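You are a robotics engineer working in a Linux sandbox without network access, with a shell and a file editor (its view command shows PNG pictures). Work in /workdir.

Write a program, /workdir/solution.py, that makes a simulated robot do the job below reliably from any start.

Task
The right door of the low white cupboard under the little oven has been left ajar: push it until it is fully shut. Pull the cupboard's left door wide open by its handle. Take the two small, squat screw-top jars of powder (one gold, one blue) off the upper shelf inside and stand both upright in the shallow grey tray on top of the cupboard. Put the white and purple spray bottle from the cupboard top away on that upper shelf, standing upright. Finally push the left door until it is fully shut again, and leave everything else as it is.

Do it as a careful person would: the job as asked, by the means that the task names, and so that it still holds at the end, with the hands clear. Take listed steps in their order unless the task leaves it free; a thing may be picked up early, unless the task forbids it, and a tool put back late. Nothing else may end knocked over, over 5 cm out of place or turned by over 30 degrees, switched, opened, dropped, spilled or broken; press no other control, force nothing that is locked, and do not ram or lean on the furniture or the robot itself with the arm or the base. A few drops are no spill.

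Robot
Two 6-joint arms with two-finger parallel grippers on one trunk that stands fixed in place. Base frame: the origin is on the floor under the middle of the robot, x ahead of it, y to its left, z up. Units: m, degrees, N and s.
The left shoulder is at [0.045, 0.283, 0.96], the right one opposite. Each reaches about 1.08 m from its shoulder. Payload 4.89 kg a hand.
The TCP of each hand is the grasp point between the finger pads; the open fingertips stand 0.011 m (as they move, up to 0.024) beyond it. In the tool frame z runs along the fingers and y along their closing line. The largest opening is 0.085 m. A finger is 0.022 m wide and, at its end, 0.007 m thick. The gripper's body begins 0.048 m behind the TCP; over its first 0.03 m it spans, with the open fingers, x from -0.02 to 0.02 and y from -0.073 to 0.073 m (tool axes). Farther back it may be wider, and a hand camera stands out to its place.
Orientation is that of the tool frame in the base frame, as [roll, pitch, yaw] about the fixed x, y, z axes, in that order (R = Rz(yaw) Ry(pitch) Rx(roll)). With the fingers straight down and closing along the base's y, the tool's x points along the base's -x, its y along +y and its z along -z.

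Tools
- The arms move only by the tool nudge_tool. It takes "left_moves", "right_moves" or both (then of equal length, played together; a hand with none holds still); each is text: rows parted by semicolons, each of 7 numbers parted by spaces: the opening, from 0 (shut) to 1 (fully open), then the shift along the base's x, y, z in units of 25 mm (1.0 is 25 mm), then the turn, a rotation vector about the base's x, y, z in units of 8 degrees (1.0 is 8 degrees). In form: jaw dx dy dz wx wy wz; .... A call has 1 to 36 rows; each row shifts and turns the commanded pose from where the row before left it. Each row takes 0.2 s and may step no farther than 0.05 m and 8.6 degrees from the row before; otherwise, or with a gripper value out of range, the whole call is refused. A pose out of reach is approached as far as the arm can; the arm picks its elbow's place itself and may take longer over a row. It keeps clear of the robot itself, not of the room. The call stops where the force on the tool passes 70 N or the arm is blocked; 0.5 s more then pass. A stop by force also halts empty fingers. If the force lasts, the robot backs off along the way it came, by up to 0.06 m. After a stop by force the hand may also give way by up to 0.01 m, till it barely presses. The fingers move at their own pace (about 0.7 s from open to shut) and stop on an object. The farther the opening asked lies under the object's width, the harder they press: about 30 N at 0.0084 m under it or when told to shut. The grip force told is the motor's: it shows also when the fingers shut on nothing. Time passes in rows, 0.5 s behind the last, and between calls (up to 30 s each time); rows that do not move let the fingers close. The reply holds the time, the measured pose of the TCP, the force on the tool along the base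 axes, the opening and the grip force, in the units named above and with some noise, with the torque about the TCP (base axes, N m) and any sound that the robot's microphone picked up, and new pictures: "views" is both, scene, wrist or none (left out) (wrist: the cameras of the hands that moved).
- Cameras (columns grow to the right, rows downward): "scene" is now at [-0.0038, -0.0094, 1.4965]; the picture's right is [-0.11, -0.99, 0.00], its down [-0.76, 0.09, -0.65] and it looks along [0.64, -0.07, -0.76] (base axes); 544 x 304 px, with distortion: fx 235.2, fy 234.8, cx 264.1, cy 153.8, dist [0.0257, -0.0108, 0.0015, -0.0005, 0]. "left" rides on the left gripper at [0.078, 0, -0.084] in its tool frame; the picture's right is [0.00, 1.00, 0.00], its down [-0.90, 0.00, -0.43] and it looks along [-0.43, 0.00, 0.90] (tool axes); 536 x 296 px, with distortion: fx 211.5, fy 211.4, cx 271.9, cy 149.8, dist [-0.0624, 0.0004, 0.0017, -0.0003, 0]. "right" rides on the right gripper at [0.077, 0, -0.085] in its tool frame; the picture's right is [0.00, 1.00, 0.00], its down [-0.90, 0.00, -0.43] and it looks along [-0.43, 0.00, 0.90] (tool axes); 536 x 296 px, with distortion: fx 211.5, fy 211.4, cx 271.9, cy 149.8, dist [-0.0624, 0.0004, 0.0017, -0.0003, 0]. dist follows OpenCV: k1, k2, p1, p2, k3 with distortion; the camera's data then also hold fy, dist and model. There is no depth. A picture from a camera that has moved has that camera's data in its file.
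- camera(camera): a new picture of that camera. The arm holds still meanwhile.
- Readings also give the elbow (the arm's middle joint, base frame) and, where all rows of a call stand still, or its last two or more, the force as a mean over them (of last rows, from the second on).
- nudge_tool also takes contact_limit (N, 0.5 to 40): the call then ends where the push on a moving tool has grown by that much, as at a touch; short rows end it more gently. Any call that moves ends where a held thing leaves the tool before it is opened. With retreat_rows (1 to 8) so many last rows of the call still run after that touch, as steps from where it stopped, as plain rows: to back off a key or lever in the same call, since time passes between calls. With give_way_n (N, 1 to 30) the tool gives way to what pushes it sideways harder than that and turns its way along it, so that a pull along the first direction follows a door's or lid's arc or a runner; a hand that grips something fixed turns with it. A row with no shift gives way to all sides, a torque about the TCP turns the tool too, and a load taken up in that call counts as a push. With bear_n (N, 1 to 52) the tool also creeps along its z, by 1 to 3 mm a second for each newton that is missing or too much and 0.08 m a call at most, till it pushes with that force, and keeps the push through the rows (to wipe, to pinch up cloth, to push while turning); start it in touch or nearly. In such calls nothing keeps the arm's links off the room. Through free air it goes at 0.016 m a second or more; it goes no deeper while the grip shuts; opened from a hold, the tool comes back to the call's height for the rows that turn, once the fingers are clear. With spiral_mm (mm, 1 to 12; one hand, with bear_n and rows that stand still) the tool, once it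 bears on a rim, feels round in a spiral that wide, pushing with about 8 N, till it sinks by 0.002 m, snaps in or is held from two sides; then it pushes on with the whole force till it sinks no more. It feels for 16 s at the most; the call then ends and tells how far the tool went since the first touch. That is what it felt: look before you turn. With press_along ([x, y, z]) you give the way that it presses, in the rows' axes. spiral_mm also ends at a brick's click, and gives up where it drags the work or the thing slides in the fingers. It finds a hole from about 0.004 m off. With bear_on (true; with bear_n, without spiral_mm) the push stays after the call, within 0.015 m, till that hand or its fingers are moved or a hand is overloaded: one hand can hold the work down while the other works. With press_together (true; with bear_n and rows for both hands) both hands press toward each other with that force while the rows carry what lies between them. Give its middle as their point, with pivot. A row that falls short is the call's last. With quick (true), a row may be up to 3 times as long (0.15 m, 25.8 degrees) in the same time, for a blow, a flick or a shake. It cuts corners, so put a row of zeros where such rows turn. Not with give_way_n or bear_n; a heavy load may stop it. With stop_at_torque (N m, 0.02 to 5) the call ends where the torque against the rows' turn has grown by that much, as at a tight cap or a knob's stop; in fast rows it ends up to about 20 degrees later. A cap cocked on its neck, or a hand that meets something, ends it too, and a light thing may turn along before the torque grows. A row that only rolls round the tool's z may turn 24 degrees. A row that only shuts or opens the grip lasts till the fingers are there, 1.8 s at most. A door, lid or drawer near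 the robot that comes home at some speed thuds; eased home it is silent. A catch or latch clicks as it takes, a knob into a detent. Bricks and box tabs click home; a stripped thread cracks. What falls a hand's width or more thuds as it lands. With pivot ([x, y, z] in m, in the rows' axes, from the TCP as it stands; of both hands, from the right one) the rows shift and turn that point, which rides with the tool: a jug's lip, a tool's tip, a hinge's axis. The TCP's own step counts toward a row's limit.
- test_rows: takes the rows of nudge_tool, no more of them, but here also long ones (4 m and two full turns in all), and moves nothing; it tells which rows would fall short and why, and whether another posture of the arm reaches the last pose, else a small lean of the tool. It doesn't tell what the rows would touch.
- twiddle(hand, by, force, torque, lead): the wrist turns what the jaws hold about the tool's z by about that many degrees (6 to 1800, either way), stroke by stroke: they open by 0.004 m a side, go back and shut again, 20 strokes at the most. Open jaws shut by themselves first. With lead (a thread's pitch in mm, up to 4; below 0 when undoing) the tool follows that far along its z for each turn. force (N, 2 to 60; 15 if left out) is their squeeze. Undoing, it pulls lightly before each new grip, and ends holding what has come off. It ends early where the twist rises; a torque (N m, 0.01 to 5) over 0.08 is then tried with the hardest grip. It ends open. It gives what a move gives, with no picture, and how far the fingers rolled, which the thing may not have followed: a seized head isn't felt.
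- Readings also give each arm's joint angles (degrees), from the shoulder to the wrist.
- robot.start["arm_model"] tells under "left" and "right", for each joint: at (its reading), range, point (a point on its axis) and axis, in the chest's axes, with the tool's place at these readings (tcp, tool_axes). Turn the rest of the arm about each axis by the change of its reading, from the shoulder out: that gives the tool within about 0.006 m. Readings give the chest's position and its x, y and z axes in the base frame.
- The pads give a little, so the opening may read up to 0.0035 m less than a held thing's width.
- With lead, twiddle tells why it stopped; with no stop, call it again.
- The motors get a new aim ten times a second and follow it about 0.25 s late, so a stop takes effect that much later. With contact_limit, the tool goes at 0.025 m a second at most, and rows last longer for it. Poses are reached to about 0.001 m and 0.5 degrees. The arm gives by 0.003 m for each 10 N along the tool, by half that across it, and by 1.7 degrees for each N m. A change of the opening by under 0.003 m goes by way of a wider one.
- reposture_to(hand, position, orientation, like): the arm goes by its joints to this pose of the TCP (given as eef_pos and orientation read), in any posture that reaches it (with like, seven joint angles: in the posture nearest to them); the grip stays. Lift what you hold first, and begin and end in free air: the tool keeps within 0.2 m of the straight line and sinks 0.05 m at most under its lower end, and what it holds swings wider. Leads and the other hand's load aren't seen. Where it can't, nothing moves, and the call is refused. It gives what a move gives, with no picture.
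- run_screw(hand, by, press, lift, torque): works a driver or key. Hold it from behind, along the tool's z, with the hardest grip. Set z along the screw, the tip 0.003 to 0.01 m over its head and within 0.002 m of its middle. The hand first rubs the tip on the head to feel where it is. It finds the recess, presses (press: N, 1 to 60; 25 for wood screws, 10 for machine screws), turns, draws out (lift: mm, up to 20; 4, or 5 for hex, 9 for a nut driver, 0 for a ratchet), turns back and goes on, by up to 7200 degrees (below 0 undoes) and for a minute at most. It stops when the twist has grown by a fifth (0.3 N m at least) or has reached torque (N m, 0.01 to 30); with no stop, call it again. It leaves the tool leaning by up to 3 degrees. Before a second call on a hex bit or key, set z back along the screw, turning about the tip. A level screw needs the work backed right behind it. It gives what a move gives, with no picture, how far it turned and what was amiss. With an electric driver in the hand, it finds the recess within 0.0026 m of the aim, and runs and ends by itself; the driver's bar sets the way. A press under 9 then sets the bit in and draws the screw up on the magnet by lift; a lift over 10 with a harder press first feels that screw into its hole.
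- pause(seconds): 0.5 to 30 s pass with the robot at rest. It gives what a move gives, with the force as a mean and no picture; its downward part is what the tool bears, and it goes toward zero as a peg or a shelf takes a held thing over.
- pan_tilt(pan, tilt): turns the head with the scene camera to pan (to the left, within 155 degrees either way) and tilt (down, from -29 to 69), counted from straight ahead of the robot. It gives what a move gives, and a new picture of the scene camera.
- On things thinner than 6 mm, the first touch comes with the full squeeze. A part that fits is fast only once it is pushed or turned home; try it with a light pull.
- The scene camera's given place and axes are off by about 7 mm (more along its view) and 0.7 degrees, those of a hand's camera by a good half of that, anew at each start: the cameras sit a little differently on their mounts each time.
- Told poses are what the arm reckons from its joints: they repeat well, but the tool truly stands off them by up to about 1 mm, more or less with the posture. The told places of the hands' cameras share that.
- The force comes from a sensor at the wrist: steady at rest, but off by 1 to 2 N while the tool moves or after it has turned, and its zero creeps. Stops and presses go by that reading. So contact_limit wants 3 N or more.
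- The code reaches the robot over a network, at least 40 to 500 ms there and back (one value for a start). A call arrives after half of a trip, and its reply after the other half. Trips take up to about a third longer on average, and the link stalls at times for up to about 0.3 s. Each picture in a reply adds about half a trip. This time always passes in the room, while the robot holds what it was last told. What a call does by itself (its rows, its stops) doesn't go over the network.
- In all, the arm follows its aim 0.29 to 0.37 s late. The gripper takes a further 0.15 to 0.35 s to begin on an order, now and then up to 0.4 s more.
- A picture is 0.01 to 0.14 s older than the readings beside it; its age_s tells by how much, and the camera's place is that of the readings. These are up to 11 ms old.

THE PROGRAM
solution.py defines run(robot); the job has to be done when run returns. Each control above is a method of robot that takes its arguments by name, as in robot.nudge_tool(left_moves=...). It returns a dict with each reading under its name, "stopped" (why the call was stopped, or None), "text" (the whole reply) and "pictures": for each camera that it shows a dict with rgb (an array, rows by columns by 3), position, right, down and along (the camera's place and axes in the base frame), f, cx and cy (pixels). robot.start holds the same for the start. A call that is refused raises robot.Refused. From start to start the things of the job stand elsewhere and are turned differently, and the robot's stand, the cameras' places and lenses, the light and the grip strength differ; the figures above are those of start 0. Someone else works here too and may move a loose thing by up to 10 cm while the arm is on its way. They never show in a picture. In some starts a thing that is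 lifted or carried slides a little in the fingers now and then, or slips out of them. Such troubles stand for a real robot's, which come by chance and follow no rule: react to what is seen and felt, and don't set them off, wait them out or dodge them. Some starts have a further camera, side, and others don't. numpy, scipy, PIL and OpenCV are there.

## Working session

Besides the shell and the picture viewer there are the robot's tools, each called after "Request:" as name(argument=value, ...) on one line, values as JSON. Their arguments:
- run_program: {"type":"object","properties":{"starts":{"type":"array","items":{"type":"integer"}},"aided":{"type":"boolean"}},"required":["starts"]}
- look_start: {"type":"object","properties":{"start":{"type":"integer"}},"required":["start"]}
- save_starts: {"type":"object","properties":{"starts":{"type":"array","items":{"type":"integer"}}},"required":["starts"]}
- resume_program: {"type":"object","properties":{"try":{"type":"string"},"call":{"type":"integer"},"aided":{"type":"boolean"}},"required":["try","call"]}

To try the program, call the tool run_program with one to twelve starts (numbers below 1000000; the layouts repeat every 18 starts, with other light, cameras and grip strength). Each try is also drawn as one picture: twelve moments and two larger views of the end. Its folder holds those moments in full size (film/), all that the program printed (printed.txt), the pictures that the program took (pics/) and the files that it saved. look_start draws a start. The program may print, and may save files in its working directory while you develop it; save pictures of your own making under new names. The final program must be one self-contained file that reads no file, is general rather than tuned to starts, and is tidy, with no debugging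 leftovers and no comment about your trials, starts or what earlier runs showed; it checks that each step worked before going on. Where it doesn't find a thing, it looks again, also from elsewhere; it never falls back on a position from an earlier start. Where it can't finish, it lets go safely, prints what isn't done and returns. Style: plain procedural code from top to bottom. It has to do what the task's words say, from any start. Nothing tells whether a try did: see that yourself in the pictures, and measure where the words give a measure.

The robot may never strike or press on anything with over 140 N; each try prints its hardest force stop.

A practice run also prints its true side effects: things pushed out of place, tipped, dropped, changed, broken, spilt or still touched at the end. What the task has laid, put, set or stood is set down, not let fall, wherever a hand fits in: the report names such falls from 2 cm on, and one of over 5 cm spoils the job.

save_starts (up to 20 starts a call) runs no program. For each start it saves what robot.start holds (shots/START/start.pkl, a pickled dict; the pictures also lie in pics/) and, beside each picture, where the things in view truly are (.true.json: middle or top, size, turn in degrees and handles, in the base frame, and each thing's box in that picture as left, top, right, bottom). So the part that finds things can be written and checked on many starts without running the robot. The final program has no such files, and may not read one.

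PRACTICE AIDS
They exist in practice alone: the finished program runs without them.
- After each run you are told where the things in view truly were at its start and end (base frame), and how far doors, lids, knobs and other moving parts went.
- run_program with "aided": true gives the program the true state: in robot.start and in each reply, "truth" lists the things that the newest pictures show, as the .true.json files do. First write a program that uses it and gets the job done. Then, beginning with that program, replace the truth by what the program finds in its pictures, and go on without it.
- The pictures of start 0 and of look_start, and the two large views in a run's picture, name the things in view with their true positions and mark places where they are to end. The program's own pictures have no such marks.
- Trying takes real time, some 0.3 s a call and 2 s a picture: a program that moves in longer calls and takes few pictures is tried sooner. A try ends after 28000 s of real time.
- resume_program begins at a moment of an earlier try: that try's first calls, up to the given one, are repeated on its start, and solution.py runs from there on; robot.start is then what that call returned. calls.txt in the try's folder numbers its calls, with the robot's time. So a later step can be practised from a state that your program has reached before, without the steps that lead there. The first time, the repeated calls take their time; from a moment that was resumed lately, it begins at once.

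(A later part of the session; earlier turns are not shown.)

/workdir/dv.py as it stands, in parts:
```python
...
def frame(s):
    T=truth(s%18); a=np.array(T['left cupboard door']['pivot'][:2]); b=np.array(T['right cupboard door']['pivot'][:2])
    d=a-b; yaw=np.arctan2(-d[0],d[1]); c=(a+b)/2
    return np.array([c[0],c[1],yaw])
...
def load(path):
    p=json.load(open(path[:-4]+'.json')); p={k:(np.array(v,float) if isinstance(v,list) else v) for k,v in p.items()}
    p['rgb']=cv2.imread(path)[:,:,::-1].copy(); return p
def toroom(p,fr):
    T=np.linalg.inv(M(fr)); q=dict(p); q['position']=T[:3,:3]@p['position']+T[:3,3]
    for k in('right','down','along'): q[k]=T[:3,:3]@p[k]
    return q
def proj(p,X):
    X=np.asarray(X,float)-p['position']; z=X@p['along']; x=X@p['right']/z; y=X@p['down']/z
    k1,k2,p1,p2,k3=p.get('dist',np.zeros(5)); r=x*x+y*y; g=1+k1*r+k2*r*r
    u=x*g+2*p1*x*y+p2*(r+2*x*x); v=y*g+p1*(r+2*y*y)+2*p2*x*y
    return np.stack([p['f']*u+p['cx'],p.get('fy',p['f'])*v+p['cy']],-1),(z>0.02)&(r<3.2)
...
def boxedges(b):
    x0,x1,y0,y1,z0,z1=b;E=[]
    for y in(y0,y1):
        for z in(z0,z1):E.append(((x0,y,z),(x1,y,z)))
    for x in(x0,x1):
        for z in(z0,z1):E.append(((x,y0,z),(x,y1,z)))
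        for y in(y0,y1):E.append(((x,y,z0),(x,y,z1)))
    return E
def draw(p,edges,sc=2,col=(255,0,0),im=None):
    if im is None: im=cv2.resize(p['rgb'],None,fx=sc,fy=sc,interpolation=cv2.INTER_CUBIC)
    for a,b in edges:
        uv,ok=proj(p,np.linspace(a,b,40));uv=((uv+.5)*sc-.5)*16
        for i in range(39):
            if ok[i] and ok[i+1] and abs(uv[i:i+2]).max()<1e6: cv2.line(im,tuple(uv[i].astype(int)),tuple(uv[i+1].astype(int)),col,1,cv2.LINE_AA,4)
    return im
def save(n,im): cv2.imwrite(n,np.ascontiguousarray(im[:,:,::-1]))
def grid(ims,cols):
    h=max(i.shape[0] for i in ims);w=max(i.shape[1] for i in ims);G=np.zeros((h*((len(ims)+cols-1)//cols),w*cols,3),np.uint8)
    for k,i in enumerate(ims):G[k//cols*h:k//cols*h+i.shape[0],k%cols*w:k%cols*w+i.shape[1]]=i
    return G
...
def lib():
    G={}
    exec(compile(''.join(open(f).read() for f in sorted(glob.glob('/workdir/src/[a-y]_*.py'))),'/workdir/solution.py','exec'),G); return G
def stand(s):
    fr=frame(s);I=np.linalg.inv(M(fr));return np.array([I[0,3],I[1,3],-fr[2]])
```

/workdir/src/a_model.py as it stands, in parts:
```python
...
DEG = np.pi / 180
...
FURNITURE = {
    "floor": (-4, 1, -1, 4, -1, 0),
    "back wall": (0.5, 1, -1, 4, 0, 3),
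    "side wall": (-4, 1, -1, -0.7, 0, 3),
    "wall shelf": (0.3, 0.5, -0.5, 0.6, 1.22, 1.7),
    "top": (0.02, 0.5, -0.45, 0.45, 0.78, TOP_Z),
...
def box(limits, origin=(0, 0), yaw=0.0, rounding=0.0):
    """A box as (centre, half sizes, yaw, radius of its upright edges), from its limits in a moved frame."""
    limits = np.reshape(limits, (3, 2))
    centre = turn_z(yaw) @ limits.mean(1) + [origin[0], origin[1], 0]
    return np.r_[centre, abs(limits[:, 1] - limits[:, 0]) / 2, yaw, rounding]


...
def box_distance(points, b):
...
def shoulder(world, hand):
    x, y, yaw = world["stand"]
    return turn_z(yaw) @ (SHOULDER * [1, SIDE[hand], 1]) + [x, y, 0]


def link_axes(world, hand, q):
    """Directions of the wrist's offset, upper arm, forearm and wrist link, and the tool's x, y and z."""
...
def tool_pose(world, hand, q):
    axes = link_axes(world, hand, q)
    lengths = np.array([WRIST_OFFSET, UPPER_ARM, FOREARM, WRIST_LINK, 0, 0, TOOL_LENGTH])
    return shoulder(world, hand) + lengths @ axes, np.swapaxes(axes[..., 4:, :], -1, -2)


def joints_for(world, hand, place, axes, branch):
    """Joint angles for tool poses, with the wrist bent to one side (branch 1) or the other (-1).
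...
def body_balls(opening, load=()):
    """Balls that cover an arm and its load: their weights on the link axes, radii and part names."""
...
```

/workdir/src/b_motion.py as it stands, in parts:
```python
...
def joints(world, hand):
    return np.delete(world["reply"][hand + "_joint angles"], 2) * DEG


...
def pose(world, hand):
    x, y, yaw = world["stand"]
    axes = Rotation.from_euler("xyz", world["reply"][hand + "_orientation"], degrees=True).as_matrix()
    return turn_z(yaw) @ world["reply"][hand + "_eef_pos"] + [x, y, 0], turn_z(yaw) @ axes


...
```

Request:
run_program(starts=[3,12,16,1], aided=true)

```text
start 3: the program crashed; ended at 183 s after 50 calls; force stops 0; side effects: mica gold is still touched; mica gold/cap is still touched; picture: runs/005_start3/film.png
truly, at the start (base frame, m): right cupboard door middle [0.723, -0.715, 0.441], turned to 20.0 degrees (shut 0.0, open 108.0); left cupboard door middle [0.801, -0.256, 0.441], turned to 0.0 degrees (shut 0.0, open 108.0); drying tray middle [1.112, -0.326, 0.811], turned -1.0 degrees; mould release spray middle [0.987, -0.066, 0.87], turned 45.0 degrees; top cupboard shelf top [1.049, -0.48, 0.449], turned -90.0 degrees; cordless glue gun middle [0.553, 0.195, 0.766], turned -70.0 degrees; glue gun trigger middle [0.56, 0.203, 0.766], turned to -0.0 degrees (shut 0.0, open 20.0); spray button middle [0.987, -0.066, 0.954], slid to -0.0 (shut 0.0, open 0.007)
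truly, at the end (base frame, m): right cupboard door middle [0.801, -0.704, 0.441], turned to -0.0 degrees (shut 0.0, open 108.0); left cupboard door middle [0.568, -0.025, 0.441], turned to 93.8 degrees (shut 0.0, open 108.0); jar of gold mica middle [1.093, -0.329, 0.879], turned -95.0 degrees; drying tray middle [1.112, -0.326, 0.811], turned -1.0 degrees; mould release spray middle [0.987, -0.066, 0.87], turned 45.0 degrees; top cupboard shelf top [1.049, -0.48, 0.449], turned -90.0 degrees; gold mica jar lid middle [1.093, -0.329, 0.898], turned -95.0 degrees; clay oven cord middle [1.254, -0.402, 0.851]; clay oven plug middle [1.283, -0.37, 1.0], turned -90.0 degrees; spray button middle [0.987, -0.066, 0.954], slid to -0.0 (shut 0.0, open 0.007); clay oven door middle [0.902, -0.652, 0.943], turned to -0.0 degrees (shut 0.0, open 88.0); vacuum degasser plug middle [1.283, 0.015, 0.98], turned -90.0 degrees
truly, parts that move: right cupboard door turns from 0 (shut) to 108 (open) degrees: 20 at the start, 0 to 20 on the way, -0 at the end; left cupboard door turns from 0 (shut) to 108 (open) degrees: 0 at the start, 0 to 93.8 on the way, 93.8 at the end; glue gun trigger turns from 0 (shut) to 20 (open) degrees: -0 at the start, -0 to -0 on the way, -0 at the end; spray button slides from 0 (shut) to 7 (open) mm: -0 at the start, -0 to -0 on the way, -0 at the end; clay oven door turns from 0 (shut) to 88 (open) degrees: -0 at the start, -0 to -0 on the way, -0 at the end; clay oven timer dial turns from 0 (shut) to 270 (open) degrees: 0 at the start, 0 to 0 on the way, 0 at the end; clay oven temperature dial turns from 0 (shut) to 270 (open) degrees: 0 at the start, 0 to 0 on the way, 0 at the end; top steel cabinet drawer slides from 0 (shut) to 315 (open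) mm: 0 at the start, 0 to 0 on the way, 0 at the end
right True
pull 94 right [0, 0, 85, 0]
[0.088  0.1215 0.449 ]
[0.088  0.2215 0.449 ]
scores 0.08369509189522946 0.08369509189522946
  # 50 182.5 send_rows<follow<go_along<carry<put_down stopped in row 20 (right hand): the arm was blocked (forearm on something outside); the commanded pose is now the measured one None
  #cpu 15
Traceback (most recent call last):
  File "solution.py", line 867, in run
    try: _run(r)
         ~~~~^^^
  File "solution.py", line 841, in run
    take(w,j,tray_spots(w),i==0);put_down(w,tray_spots,i==0);rest()
                                 ~~~~~~~~^^^^^^^^^^^^^^^^^^^
  File "solution.py", line 771, in put_down
    carry(world, hand, postures[0])
    ~~~~~^^^^^^^^^^^^^^^^^^^^^^^^^^
  File "solution.py", line 431, in carry
    go_along(world, hand, postures(way))
    ~~~~~~~~^^^^^^^^^^^^^^^^^^^^^^^^^^^^
  File "solution.py", line 394, in go_along
    raise Failed(f"the {hand} arm did not arrive ({stopped})")
<run_path>.Failed: the right arm did not arrive (stopped in row 20 (right hand): the arm was blocked (forearm on something outside); the commanded pose is now the measured one)

start 12: the program ran to its end; ended at 439 s after 116 calls; force stops 0; side effects: none; picture: runs/005_start12/film.png
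truly, at the start (base frame, m): right cupboard door middle [0.574, -0.465, 0.441], turned to 20.0 degrees (shut 0.0, open 108.0); left cupboard door middle [0.651, -0.006, 0.441], turned to 0.0 degrees (shut 0.0, open 108.0); drying tray middle [0.736, 0.04, 0.811], turned 19.0 degrees; mould release spray middle [0.693, 0.197, 0.87], turned 15.0 degrees; clay oven door middle [0.752, -0.401, 0.943], turned to -0.0 degrees (shut 0.0, open 88.0); spray button middle [0.693, 0.197, 0.954], slid to -0.0 (shut 0.0, open 0.007); clay oven temperature dial middle [0.737, -0.622, 0.992], turned to 0.0 degrees (shut 0.0, open 270.0); clay oven timer dial middle [0.737, -0.622, 0.894], turned to 0.0 degrees (shut 0.0, open 270.0); degasser vent valve middle [0.844, 0.468, 1.046], turned to 90.0 degrees (shut 0.0, open 90.0); cordless glue gun middle [0.403, 0.445, 0.766], turned -70.0 degrees
truly, at the end (base frame, m): right cupboard door middle [0.651, -0.454, 0.441], turned to -0.0 degrees (shut 0.0, open 108.0); left cupboard door middle [0.651, -0.006, 0.441], turned to -0.0 degrees (shut 0.0, open 108.0); jar of gold mica middle [0.767, 0.051, 0.825], turned -84.0 degrees; drying tray middle [0.736, 0.04, 0.811], turned 19.0 degrees; jar of blue mica middle [0.705, 0.029, 0.825], turned -90.0 degrees; mould release spray middle [0.742, -0.01, 0.519], turned 4.0 degrees
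truly, parts that move: right cupboard door turns from 0 (shut) to 108 (open) degrees: 20 at the start, 0 to 20 on the way, -0 at the end; left cupboard door turns from 0 (shut) to 108 (open) degrees: 0 at the start, 0 to 90.2 on the way, -0 at the end; clay oven door turns from 0 (shut) to 88 (open) degrees: -0 at the start, -0 to -0 on the way, -0 at the end; spray button slides from 0 (shut) to 7 (open) mm: -0 at the start, -0 to -0 on the way, -0 at the end; clay oven temperature dial turns from 0 (shut) to 270 (open) degrees: 0 at the start, 0 to 0 on the way, 0 at the end; clay oven timer dial turns from 0 (shut) to 270 (open) degrees: 0 at the start, 0 to 0 on the way, 0 at the end; degasser vent valve turns from 0 (shut) to 90 (open) degrees: 90 at the start, 90 to 90 on the way, 90 at the end; glue gun trigger turns from 0 (shut) to 20 (open) degrees: -0 at the start, -0 to -0 on the way, -0 at the end
right True
pull 90 left [-47, 27, 59, 0]
[0.088  0.1825 0.449 ]
[0.088  0.2825 0.449 ]
scores 0.11620662679816629 0.11620662679816629
scores 0.11550597138903097 0.11550597138903097
left True
  #cpu 66

start 16: the program ran to its end; ended at 452 s after 133 calls; force stops 0; side effects: none; picture: runs/005_start16/film.png
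truly, at the start (base frame, m): right cupboard door middle [0.624, -0.415, 0.441], turned to 20.0 degrees (shut 0.0, open 108.0); left cupboard door middle [0.701, 0.044, 0.441], turned to 0.0 degrees (shut 0.0, open 108.0); drying tray middle [1.042, 0.046, 0.811], turned -102.0 degrees; mould release spray middle [0.776, 0.222, 0.87], turned 15.0 degrees; spray button middle [0.776, 0.222, 0.954], slid to -0.0 (shut 0.0, open 0.007); clay oven door middle [0.802, -0.351, 0.943], turned to -0.0 degrees (shut 0.0, open 88.0); clay oven temperature dial middle [0.788, -0.572, 0.992], turned to 0.0 degrees (shut 0.0, open 270.0); clay oven timer dial middle [0.788, -0.572, 0.894], turned to 0.0 degrees (shut 0.0, open 270.0); degasser vent valve middle [0.894, 0.518, 1.046], turned to 90.0 degrees (shut 0.0, open 90.0); cordless glue gun middle [0.453, 0.495, 0.766], turned -70.0 degrees
truly, at the end (base frame, m): right cupboard door middle [0.701, -0.404, 0.441], turned to -0.0 degrees (shut 0.0, open 108.0); left cupboard door middle [0.701, 0.044, 0.441], turned to -0.0 degrees (shut 0.0, open 108.0); jar of gold mica middle [1.049, 0.079, 0.825], turned -96.0 degrees; drying tray middle [1.042, 0.046, 0.811], turned -102.0 degrees; jar of blue mica middle [1.035, 0.013, 0.825], turned -144.0 degrees; mould release spray middle [0.792, -0.021, 0.519], turned -2.0 degrees; top cupboard shelf top [0.949, -0.18, 0.449], turned -90.0 degrees
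truly, parts that move: right cupboard door turns from 0 (shut) to 108 (open) degrees: 20 at the start, 0 to 20 on the way, -0 at the end; left cupboard door turns from 0 (shut) to 108 (open) degrees: 0 at the start, 0 to 95.3 on the way, -0 at the end; spray button slides from 0 (shut) to 7 (open) mm: -0 at the start, -0 to -0 on the way, -0 at the end; clay oven door turns from 0 (shut) to 88 (open) degrees: -0 at the start, -0 to -0 on the way, -0 at the end; clay oven temperature dial turns from 0 (shut) to 270 (open) degrees: 0 at the start, 0 to 0 on the way, 0 at the end; clay oven timer dial turns from 0 (shut) to 270 (open) degrees: 0 at the start, 0 to 0 on the way, 0 at the end; degasser vent valve turns from 0 (shut) to 90 (open) degrees: 90 at the start, 90 to 90 on the way, 90 at the end; glue gun trigger turns from 0 (shut) to 20 (open) degrees: -0 at the start, -0 to -0 on the way, -0 at the end
right True
pull 94 left [0, 0, 54, 25]
[0.088  0.2105 0.449 ]
[0.088  0.3105 0.449 ]
scores 0.06296573662483054 0.10292206581276919
scores 0.09510240857776858 0.09510240857776858
left True
  #cpu 37

start 1: the program ran to its end; ended at 407 s after 131 calls; force stops 0; side effects: none; picture: runs/005_start1/film.png
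truly, at the start (base frame, m): right cupboard door middle [0.724, -0.215, 0.441], turned to 20.0 degrees (shut 0.0, open 108.0); left cupboard door middle [0.801, 0.244, 0.441], turned to 0.0 degrees (shut 0.0, open 108.0); drying tray middle [1.118, 0.31, 0.811], turned 22.0 degrees; mould release spray middle [0.948, 0.235, 0.87], turned 173.0 degrees; top cupboard shelf top [1.049, 0.02, 0.449], turned -90.0 degrees; clay oven door middle [0.902, -0.152, 0.943], turned to -0.0 degrees (shut 0.0, open 88.0); cordless glue gun middle [0.553, 0.695, 0.766], turned -70.0 degrees; clay oven temperature dial middle [0.888, -0.372, 0.992], turned to 0.0 degrees (shut 0.0, open 270.0)
truly, at the end (base frame, m): right cupboard door middle [0.801, -0.204, 0.441], turned to -0.0 degrees (shut 0.0, open 108.0); left cupboard door middle [0.801, 0.244, 0.441], turned to -0.0 degrees (shut 0.0, open 108.0); drying tray middle [1.118, 0.31, 0.811], turned 22.0 degrees; jar of blue mica middle [1.065, 0.289, 0.825], turned -84.0 degrees; mould release spray middle [0.919, 0.12, 0.519], turned -169.0 degrees; top cupboard shelf top [1.049, 0.02, 0.449], turned -90.0 degrees
truly, parts that move: right cupboard door turns from 0 (shut) to 108 (open) degrees: 20 at the start, 0 to 20 on the way, -0 at the end; left cupboard door turns from 0 (shut) to 108 (open) degrees: 0 at the start, 0 to 93.9 on the way, -0 at the end; clay oven door turns from 0 (shut) to 88 (open) degrees: -0 at the start, -0 to -0 on the way, -0 at the end; clay oven temperature dial turns from 0 (shut) to 270 (open) degrees: 0 at the start, 0 to 0 on the way, 0 at the end; spray button slides from 0 (shut) to 7 (open) mm: -0 at the start, -0 to -0 on the way, -0 at the end; clay oven timer dial turns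 from 0 (shut) to 270 (open) degrees: 0 at the start, 0 to 0 on the way, 0 at the end; glue gun trigger turns from 0 (shut) to 20 (open) degrees: -0 at the start, -0 to -0 on the way, -0 at the end; top steel cabinet drawer slides from 0 (shut) to 315 (open) mm: 0 at the start, 0 to 0 on the way, 0 at the end
right True
pull 94 left [0, 0, 85, 0]
[0.088  0.1305 0.449 ]
[0.088  0.2305 0.449 ]
scores 0.0636293897854944 0.09454676740787121
scores 0.09965830397703505 0.09965830397703505
left True
  #cpu 28
```

```bash
cd /workdir; cat >> dv.py <<'E'
def log(run):
    return pickle.load(open(glob.glob(f'/workdir/runs/{run}/log.pkl')[-1],'rb'))
def things(r):
    t=r.get('truth',[]);t=t if isinstance(t,list) else t['things'];return {x['name']:x for x in t}
E
cat > t4.py <<'E'
from dv import *
import dv
globals().update(lib())
L=log('005_start3');r=L[-1][2];w={'stand':dv.stand(3),'reply':r}
q=joints(w,'right');print(q/DEG,r['right_ft_force'],pose(w,'right')[0],tool_pose(w,'right',q)[0])
W,rad,part=body_balls(.04);C=shoulder(w,'right')+W@link_axes(w,'right',q)
for n,l in FURNITURE.items():
    d=box_distance(C,box(l))-rad;i=np.argmin(d)
    if d[i]<.06:print(n,d[i],part[i],C[i],W[i])
print(C[part=='fore'][-3:]);print(L[-1][1]['right_moves'][-300:])
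L=log('005_start1');ims=[]
for n,k,r,nm in L:
    if n=='camera': ims.append(list(r['pictures'].values())[0]['rgb'])
print(len(ims))
save('v/a.png',grid([ims[i] for i in(0,1,3,4,6,8,9,11,12,16,17,21)],3))
E
python3 t4.py
```

```text
[ -5.8  72.8  38.9 166.   75.3 169.5] [-0.8, -1.1, 0.5] [0.3014 0.152  0.8854] [0.3012 0.152  0.8853]
oven 0.0211868953218972 wrist [0.0399 0.0384 0.9407] [0.056 0.425 0.392 0.    0.    0.    0.   ]
oven handle 0.03535459384305216 wrist [ 0.0327 -0.0333  0.9407] [-0.016  0.425  0.392  0.     0.     0.     0.   ]
[[-0.0745  0.0007  0.9845]
 [-0.0369 -0.0031  0.9695]
 [ 0.0008 -0.0069  0.9544]]
0.0352 0.0252 -0.0000 -0.0000 -0.0605; 0.0000 0.5545 0.0320 0.0228 0.0000 0.0000 -0.0550; 0.0000 0.4919 0.0284 0.0203 -0.0000 -0.0000 -0.0488; 0.0000 0.3205 0.0185 0.0132 -0.0000 -0.0000 -0.0318; 0.0000 0.2074 0.0120 0.0085 -0.0000 -0.0000 -0.0206; 0.0000 0.1037 0.0060 0.0043 -0.0000 -0.0000 -0.0103
23
```

View /workdir/v/a.png

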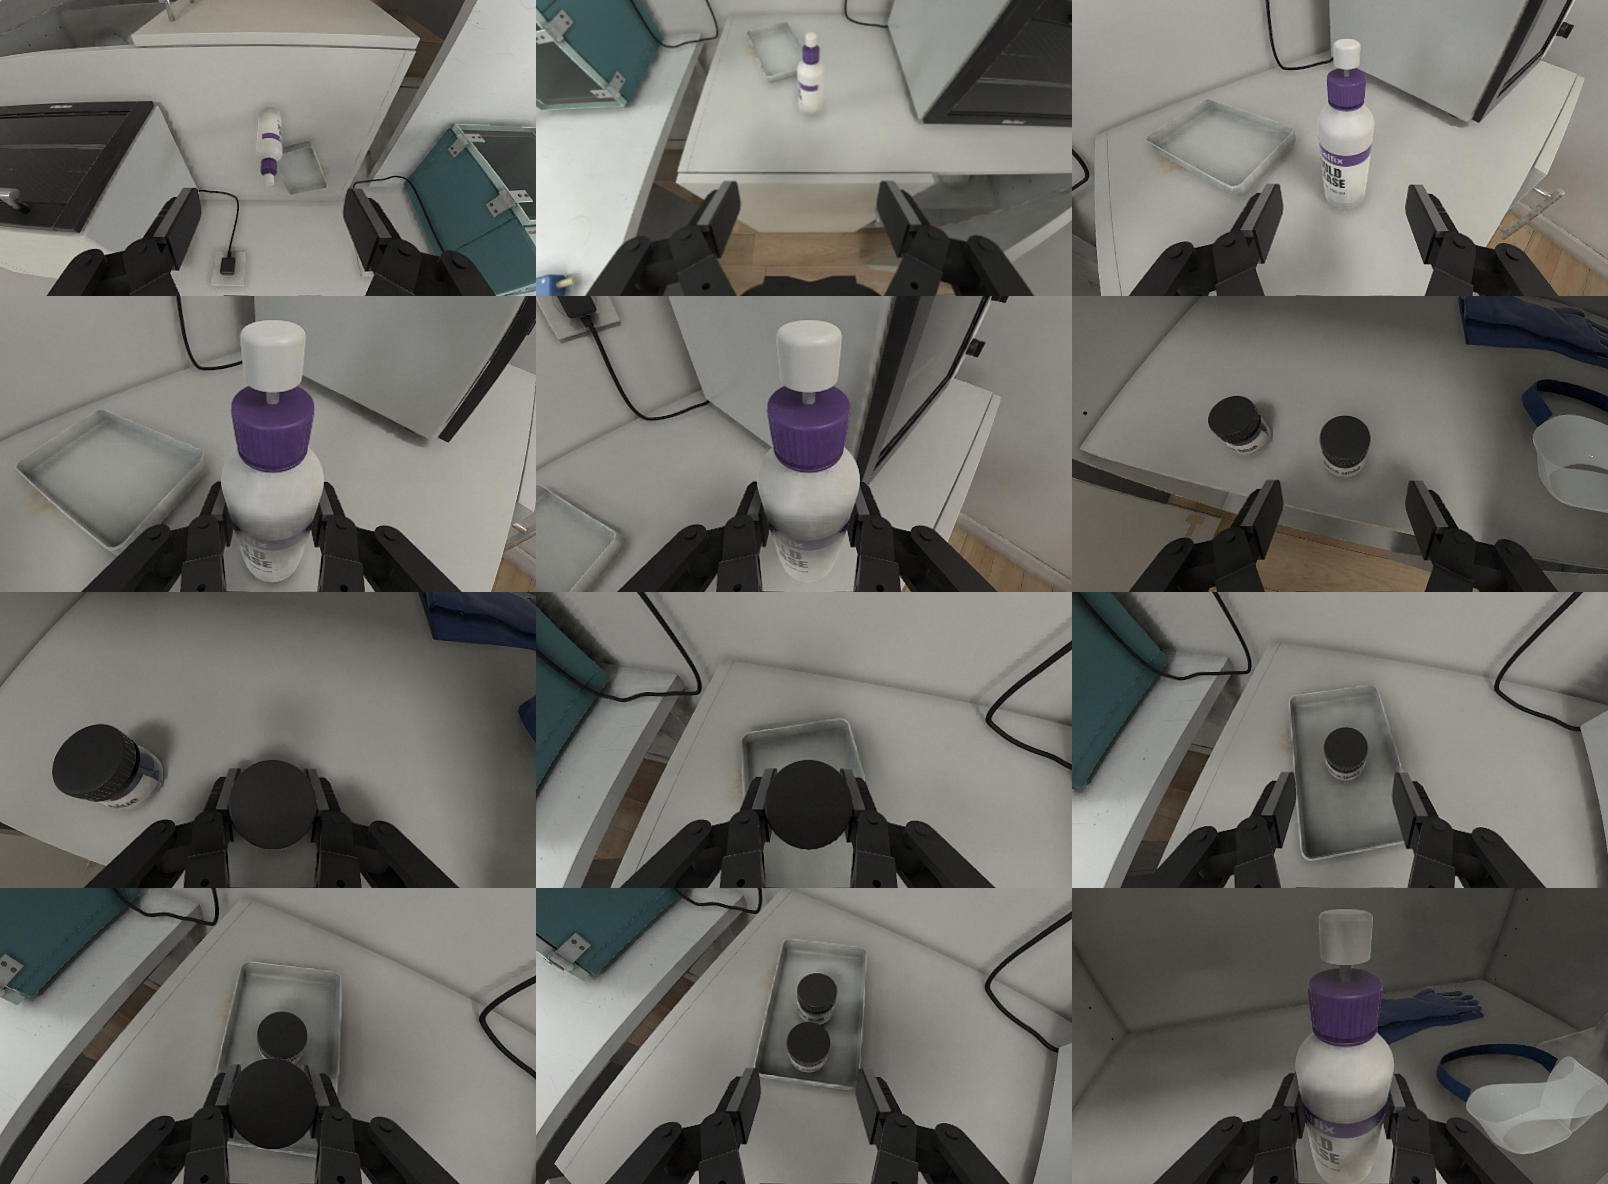

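```bash
cd /workdir; cat > t4.py <<'E'
from dv import *
import dv
globals().update(lib())
L=log('005_start3');w={'stand':dv.stand(3),'reply':L[-3][2]}
rows=np.array([r.split() for r in L[-1][1]['right_moves'].split(';')],float)
P,A=pose(w,'right');W,rad,part=body_balls(.04)
for i,r in enumerate(rows):
    P=P+r[1:4]*.025;A=Rotation.from_rotvec(r[4:]*8*DEG).as_matrix()@A
    if i>14:
        q=joints_for(w,'right',P,A,1);C=shoulder(w,'right')+W@link_axes(w,'right',q)
        print(i+1,P,(q/DEG).round(),[(box_distance(C,box(FURNITURE[n]))-rad).min().round(4) for n in('oven','oven handle')])
print([(n,nm) for n,k,r,nm in L[-4:]])
ims=[]
for s in(3,1,7,15):
    p=toroom(load(f'shots/{s}/pics/000_side.png'),frame(s));u=proj(p,(.1,-.02,.93))[0].astype(int)
    im=draw(p,boxedges(FURNITURE['oven'])+boxedges(FURNITURE['top']),3);ims.append(im[max(0,u[1]-100)*3:(u[1]+100)*3,(u[0]-65)*3:(u[0]+65)*3])
save('v/a.png',grid(ims,4))
E
python3 t4.py
```

```text
Traceback (most recent call last):
  File "/workdir/t4.py", line 6, in <module>
    P,A=pose(w,'right');W,rad,part=body_balls(.04)
        ~~~~^^^^^^^^^^^
  File "/workdir/solution.py", line 283, in pose
    axes = Rotation.from_euler("xyz", world["reply"][hand + "_orientation"], degrees=True).as_matrix()
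                                      ~~~~~~~~~~~~~~^^^^^^^^^^^^^^^^^^^^^^^
KeyError: 'right_orientation'
```

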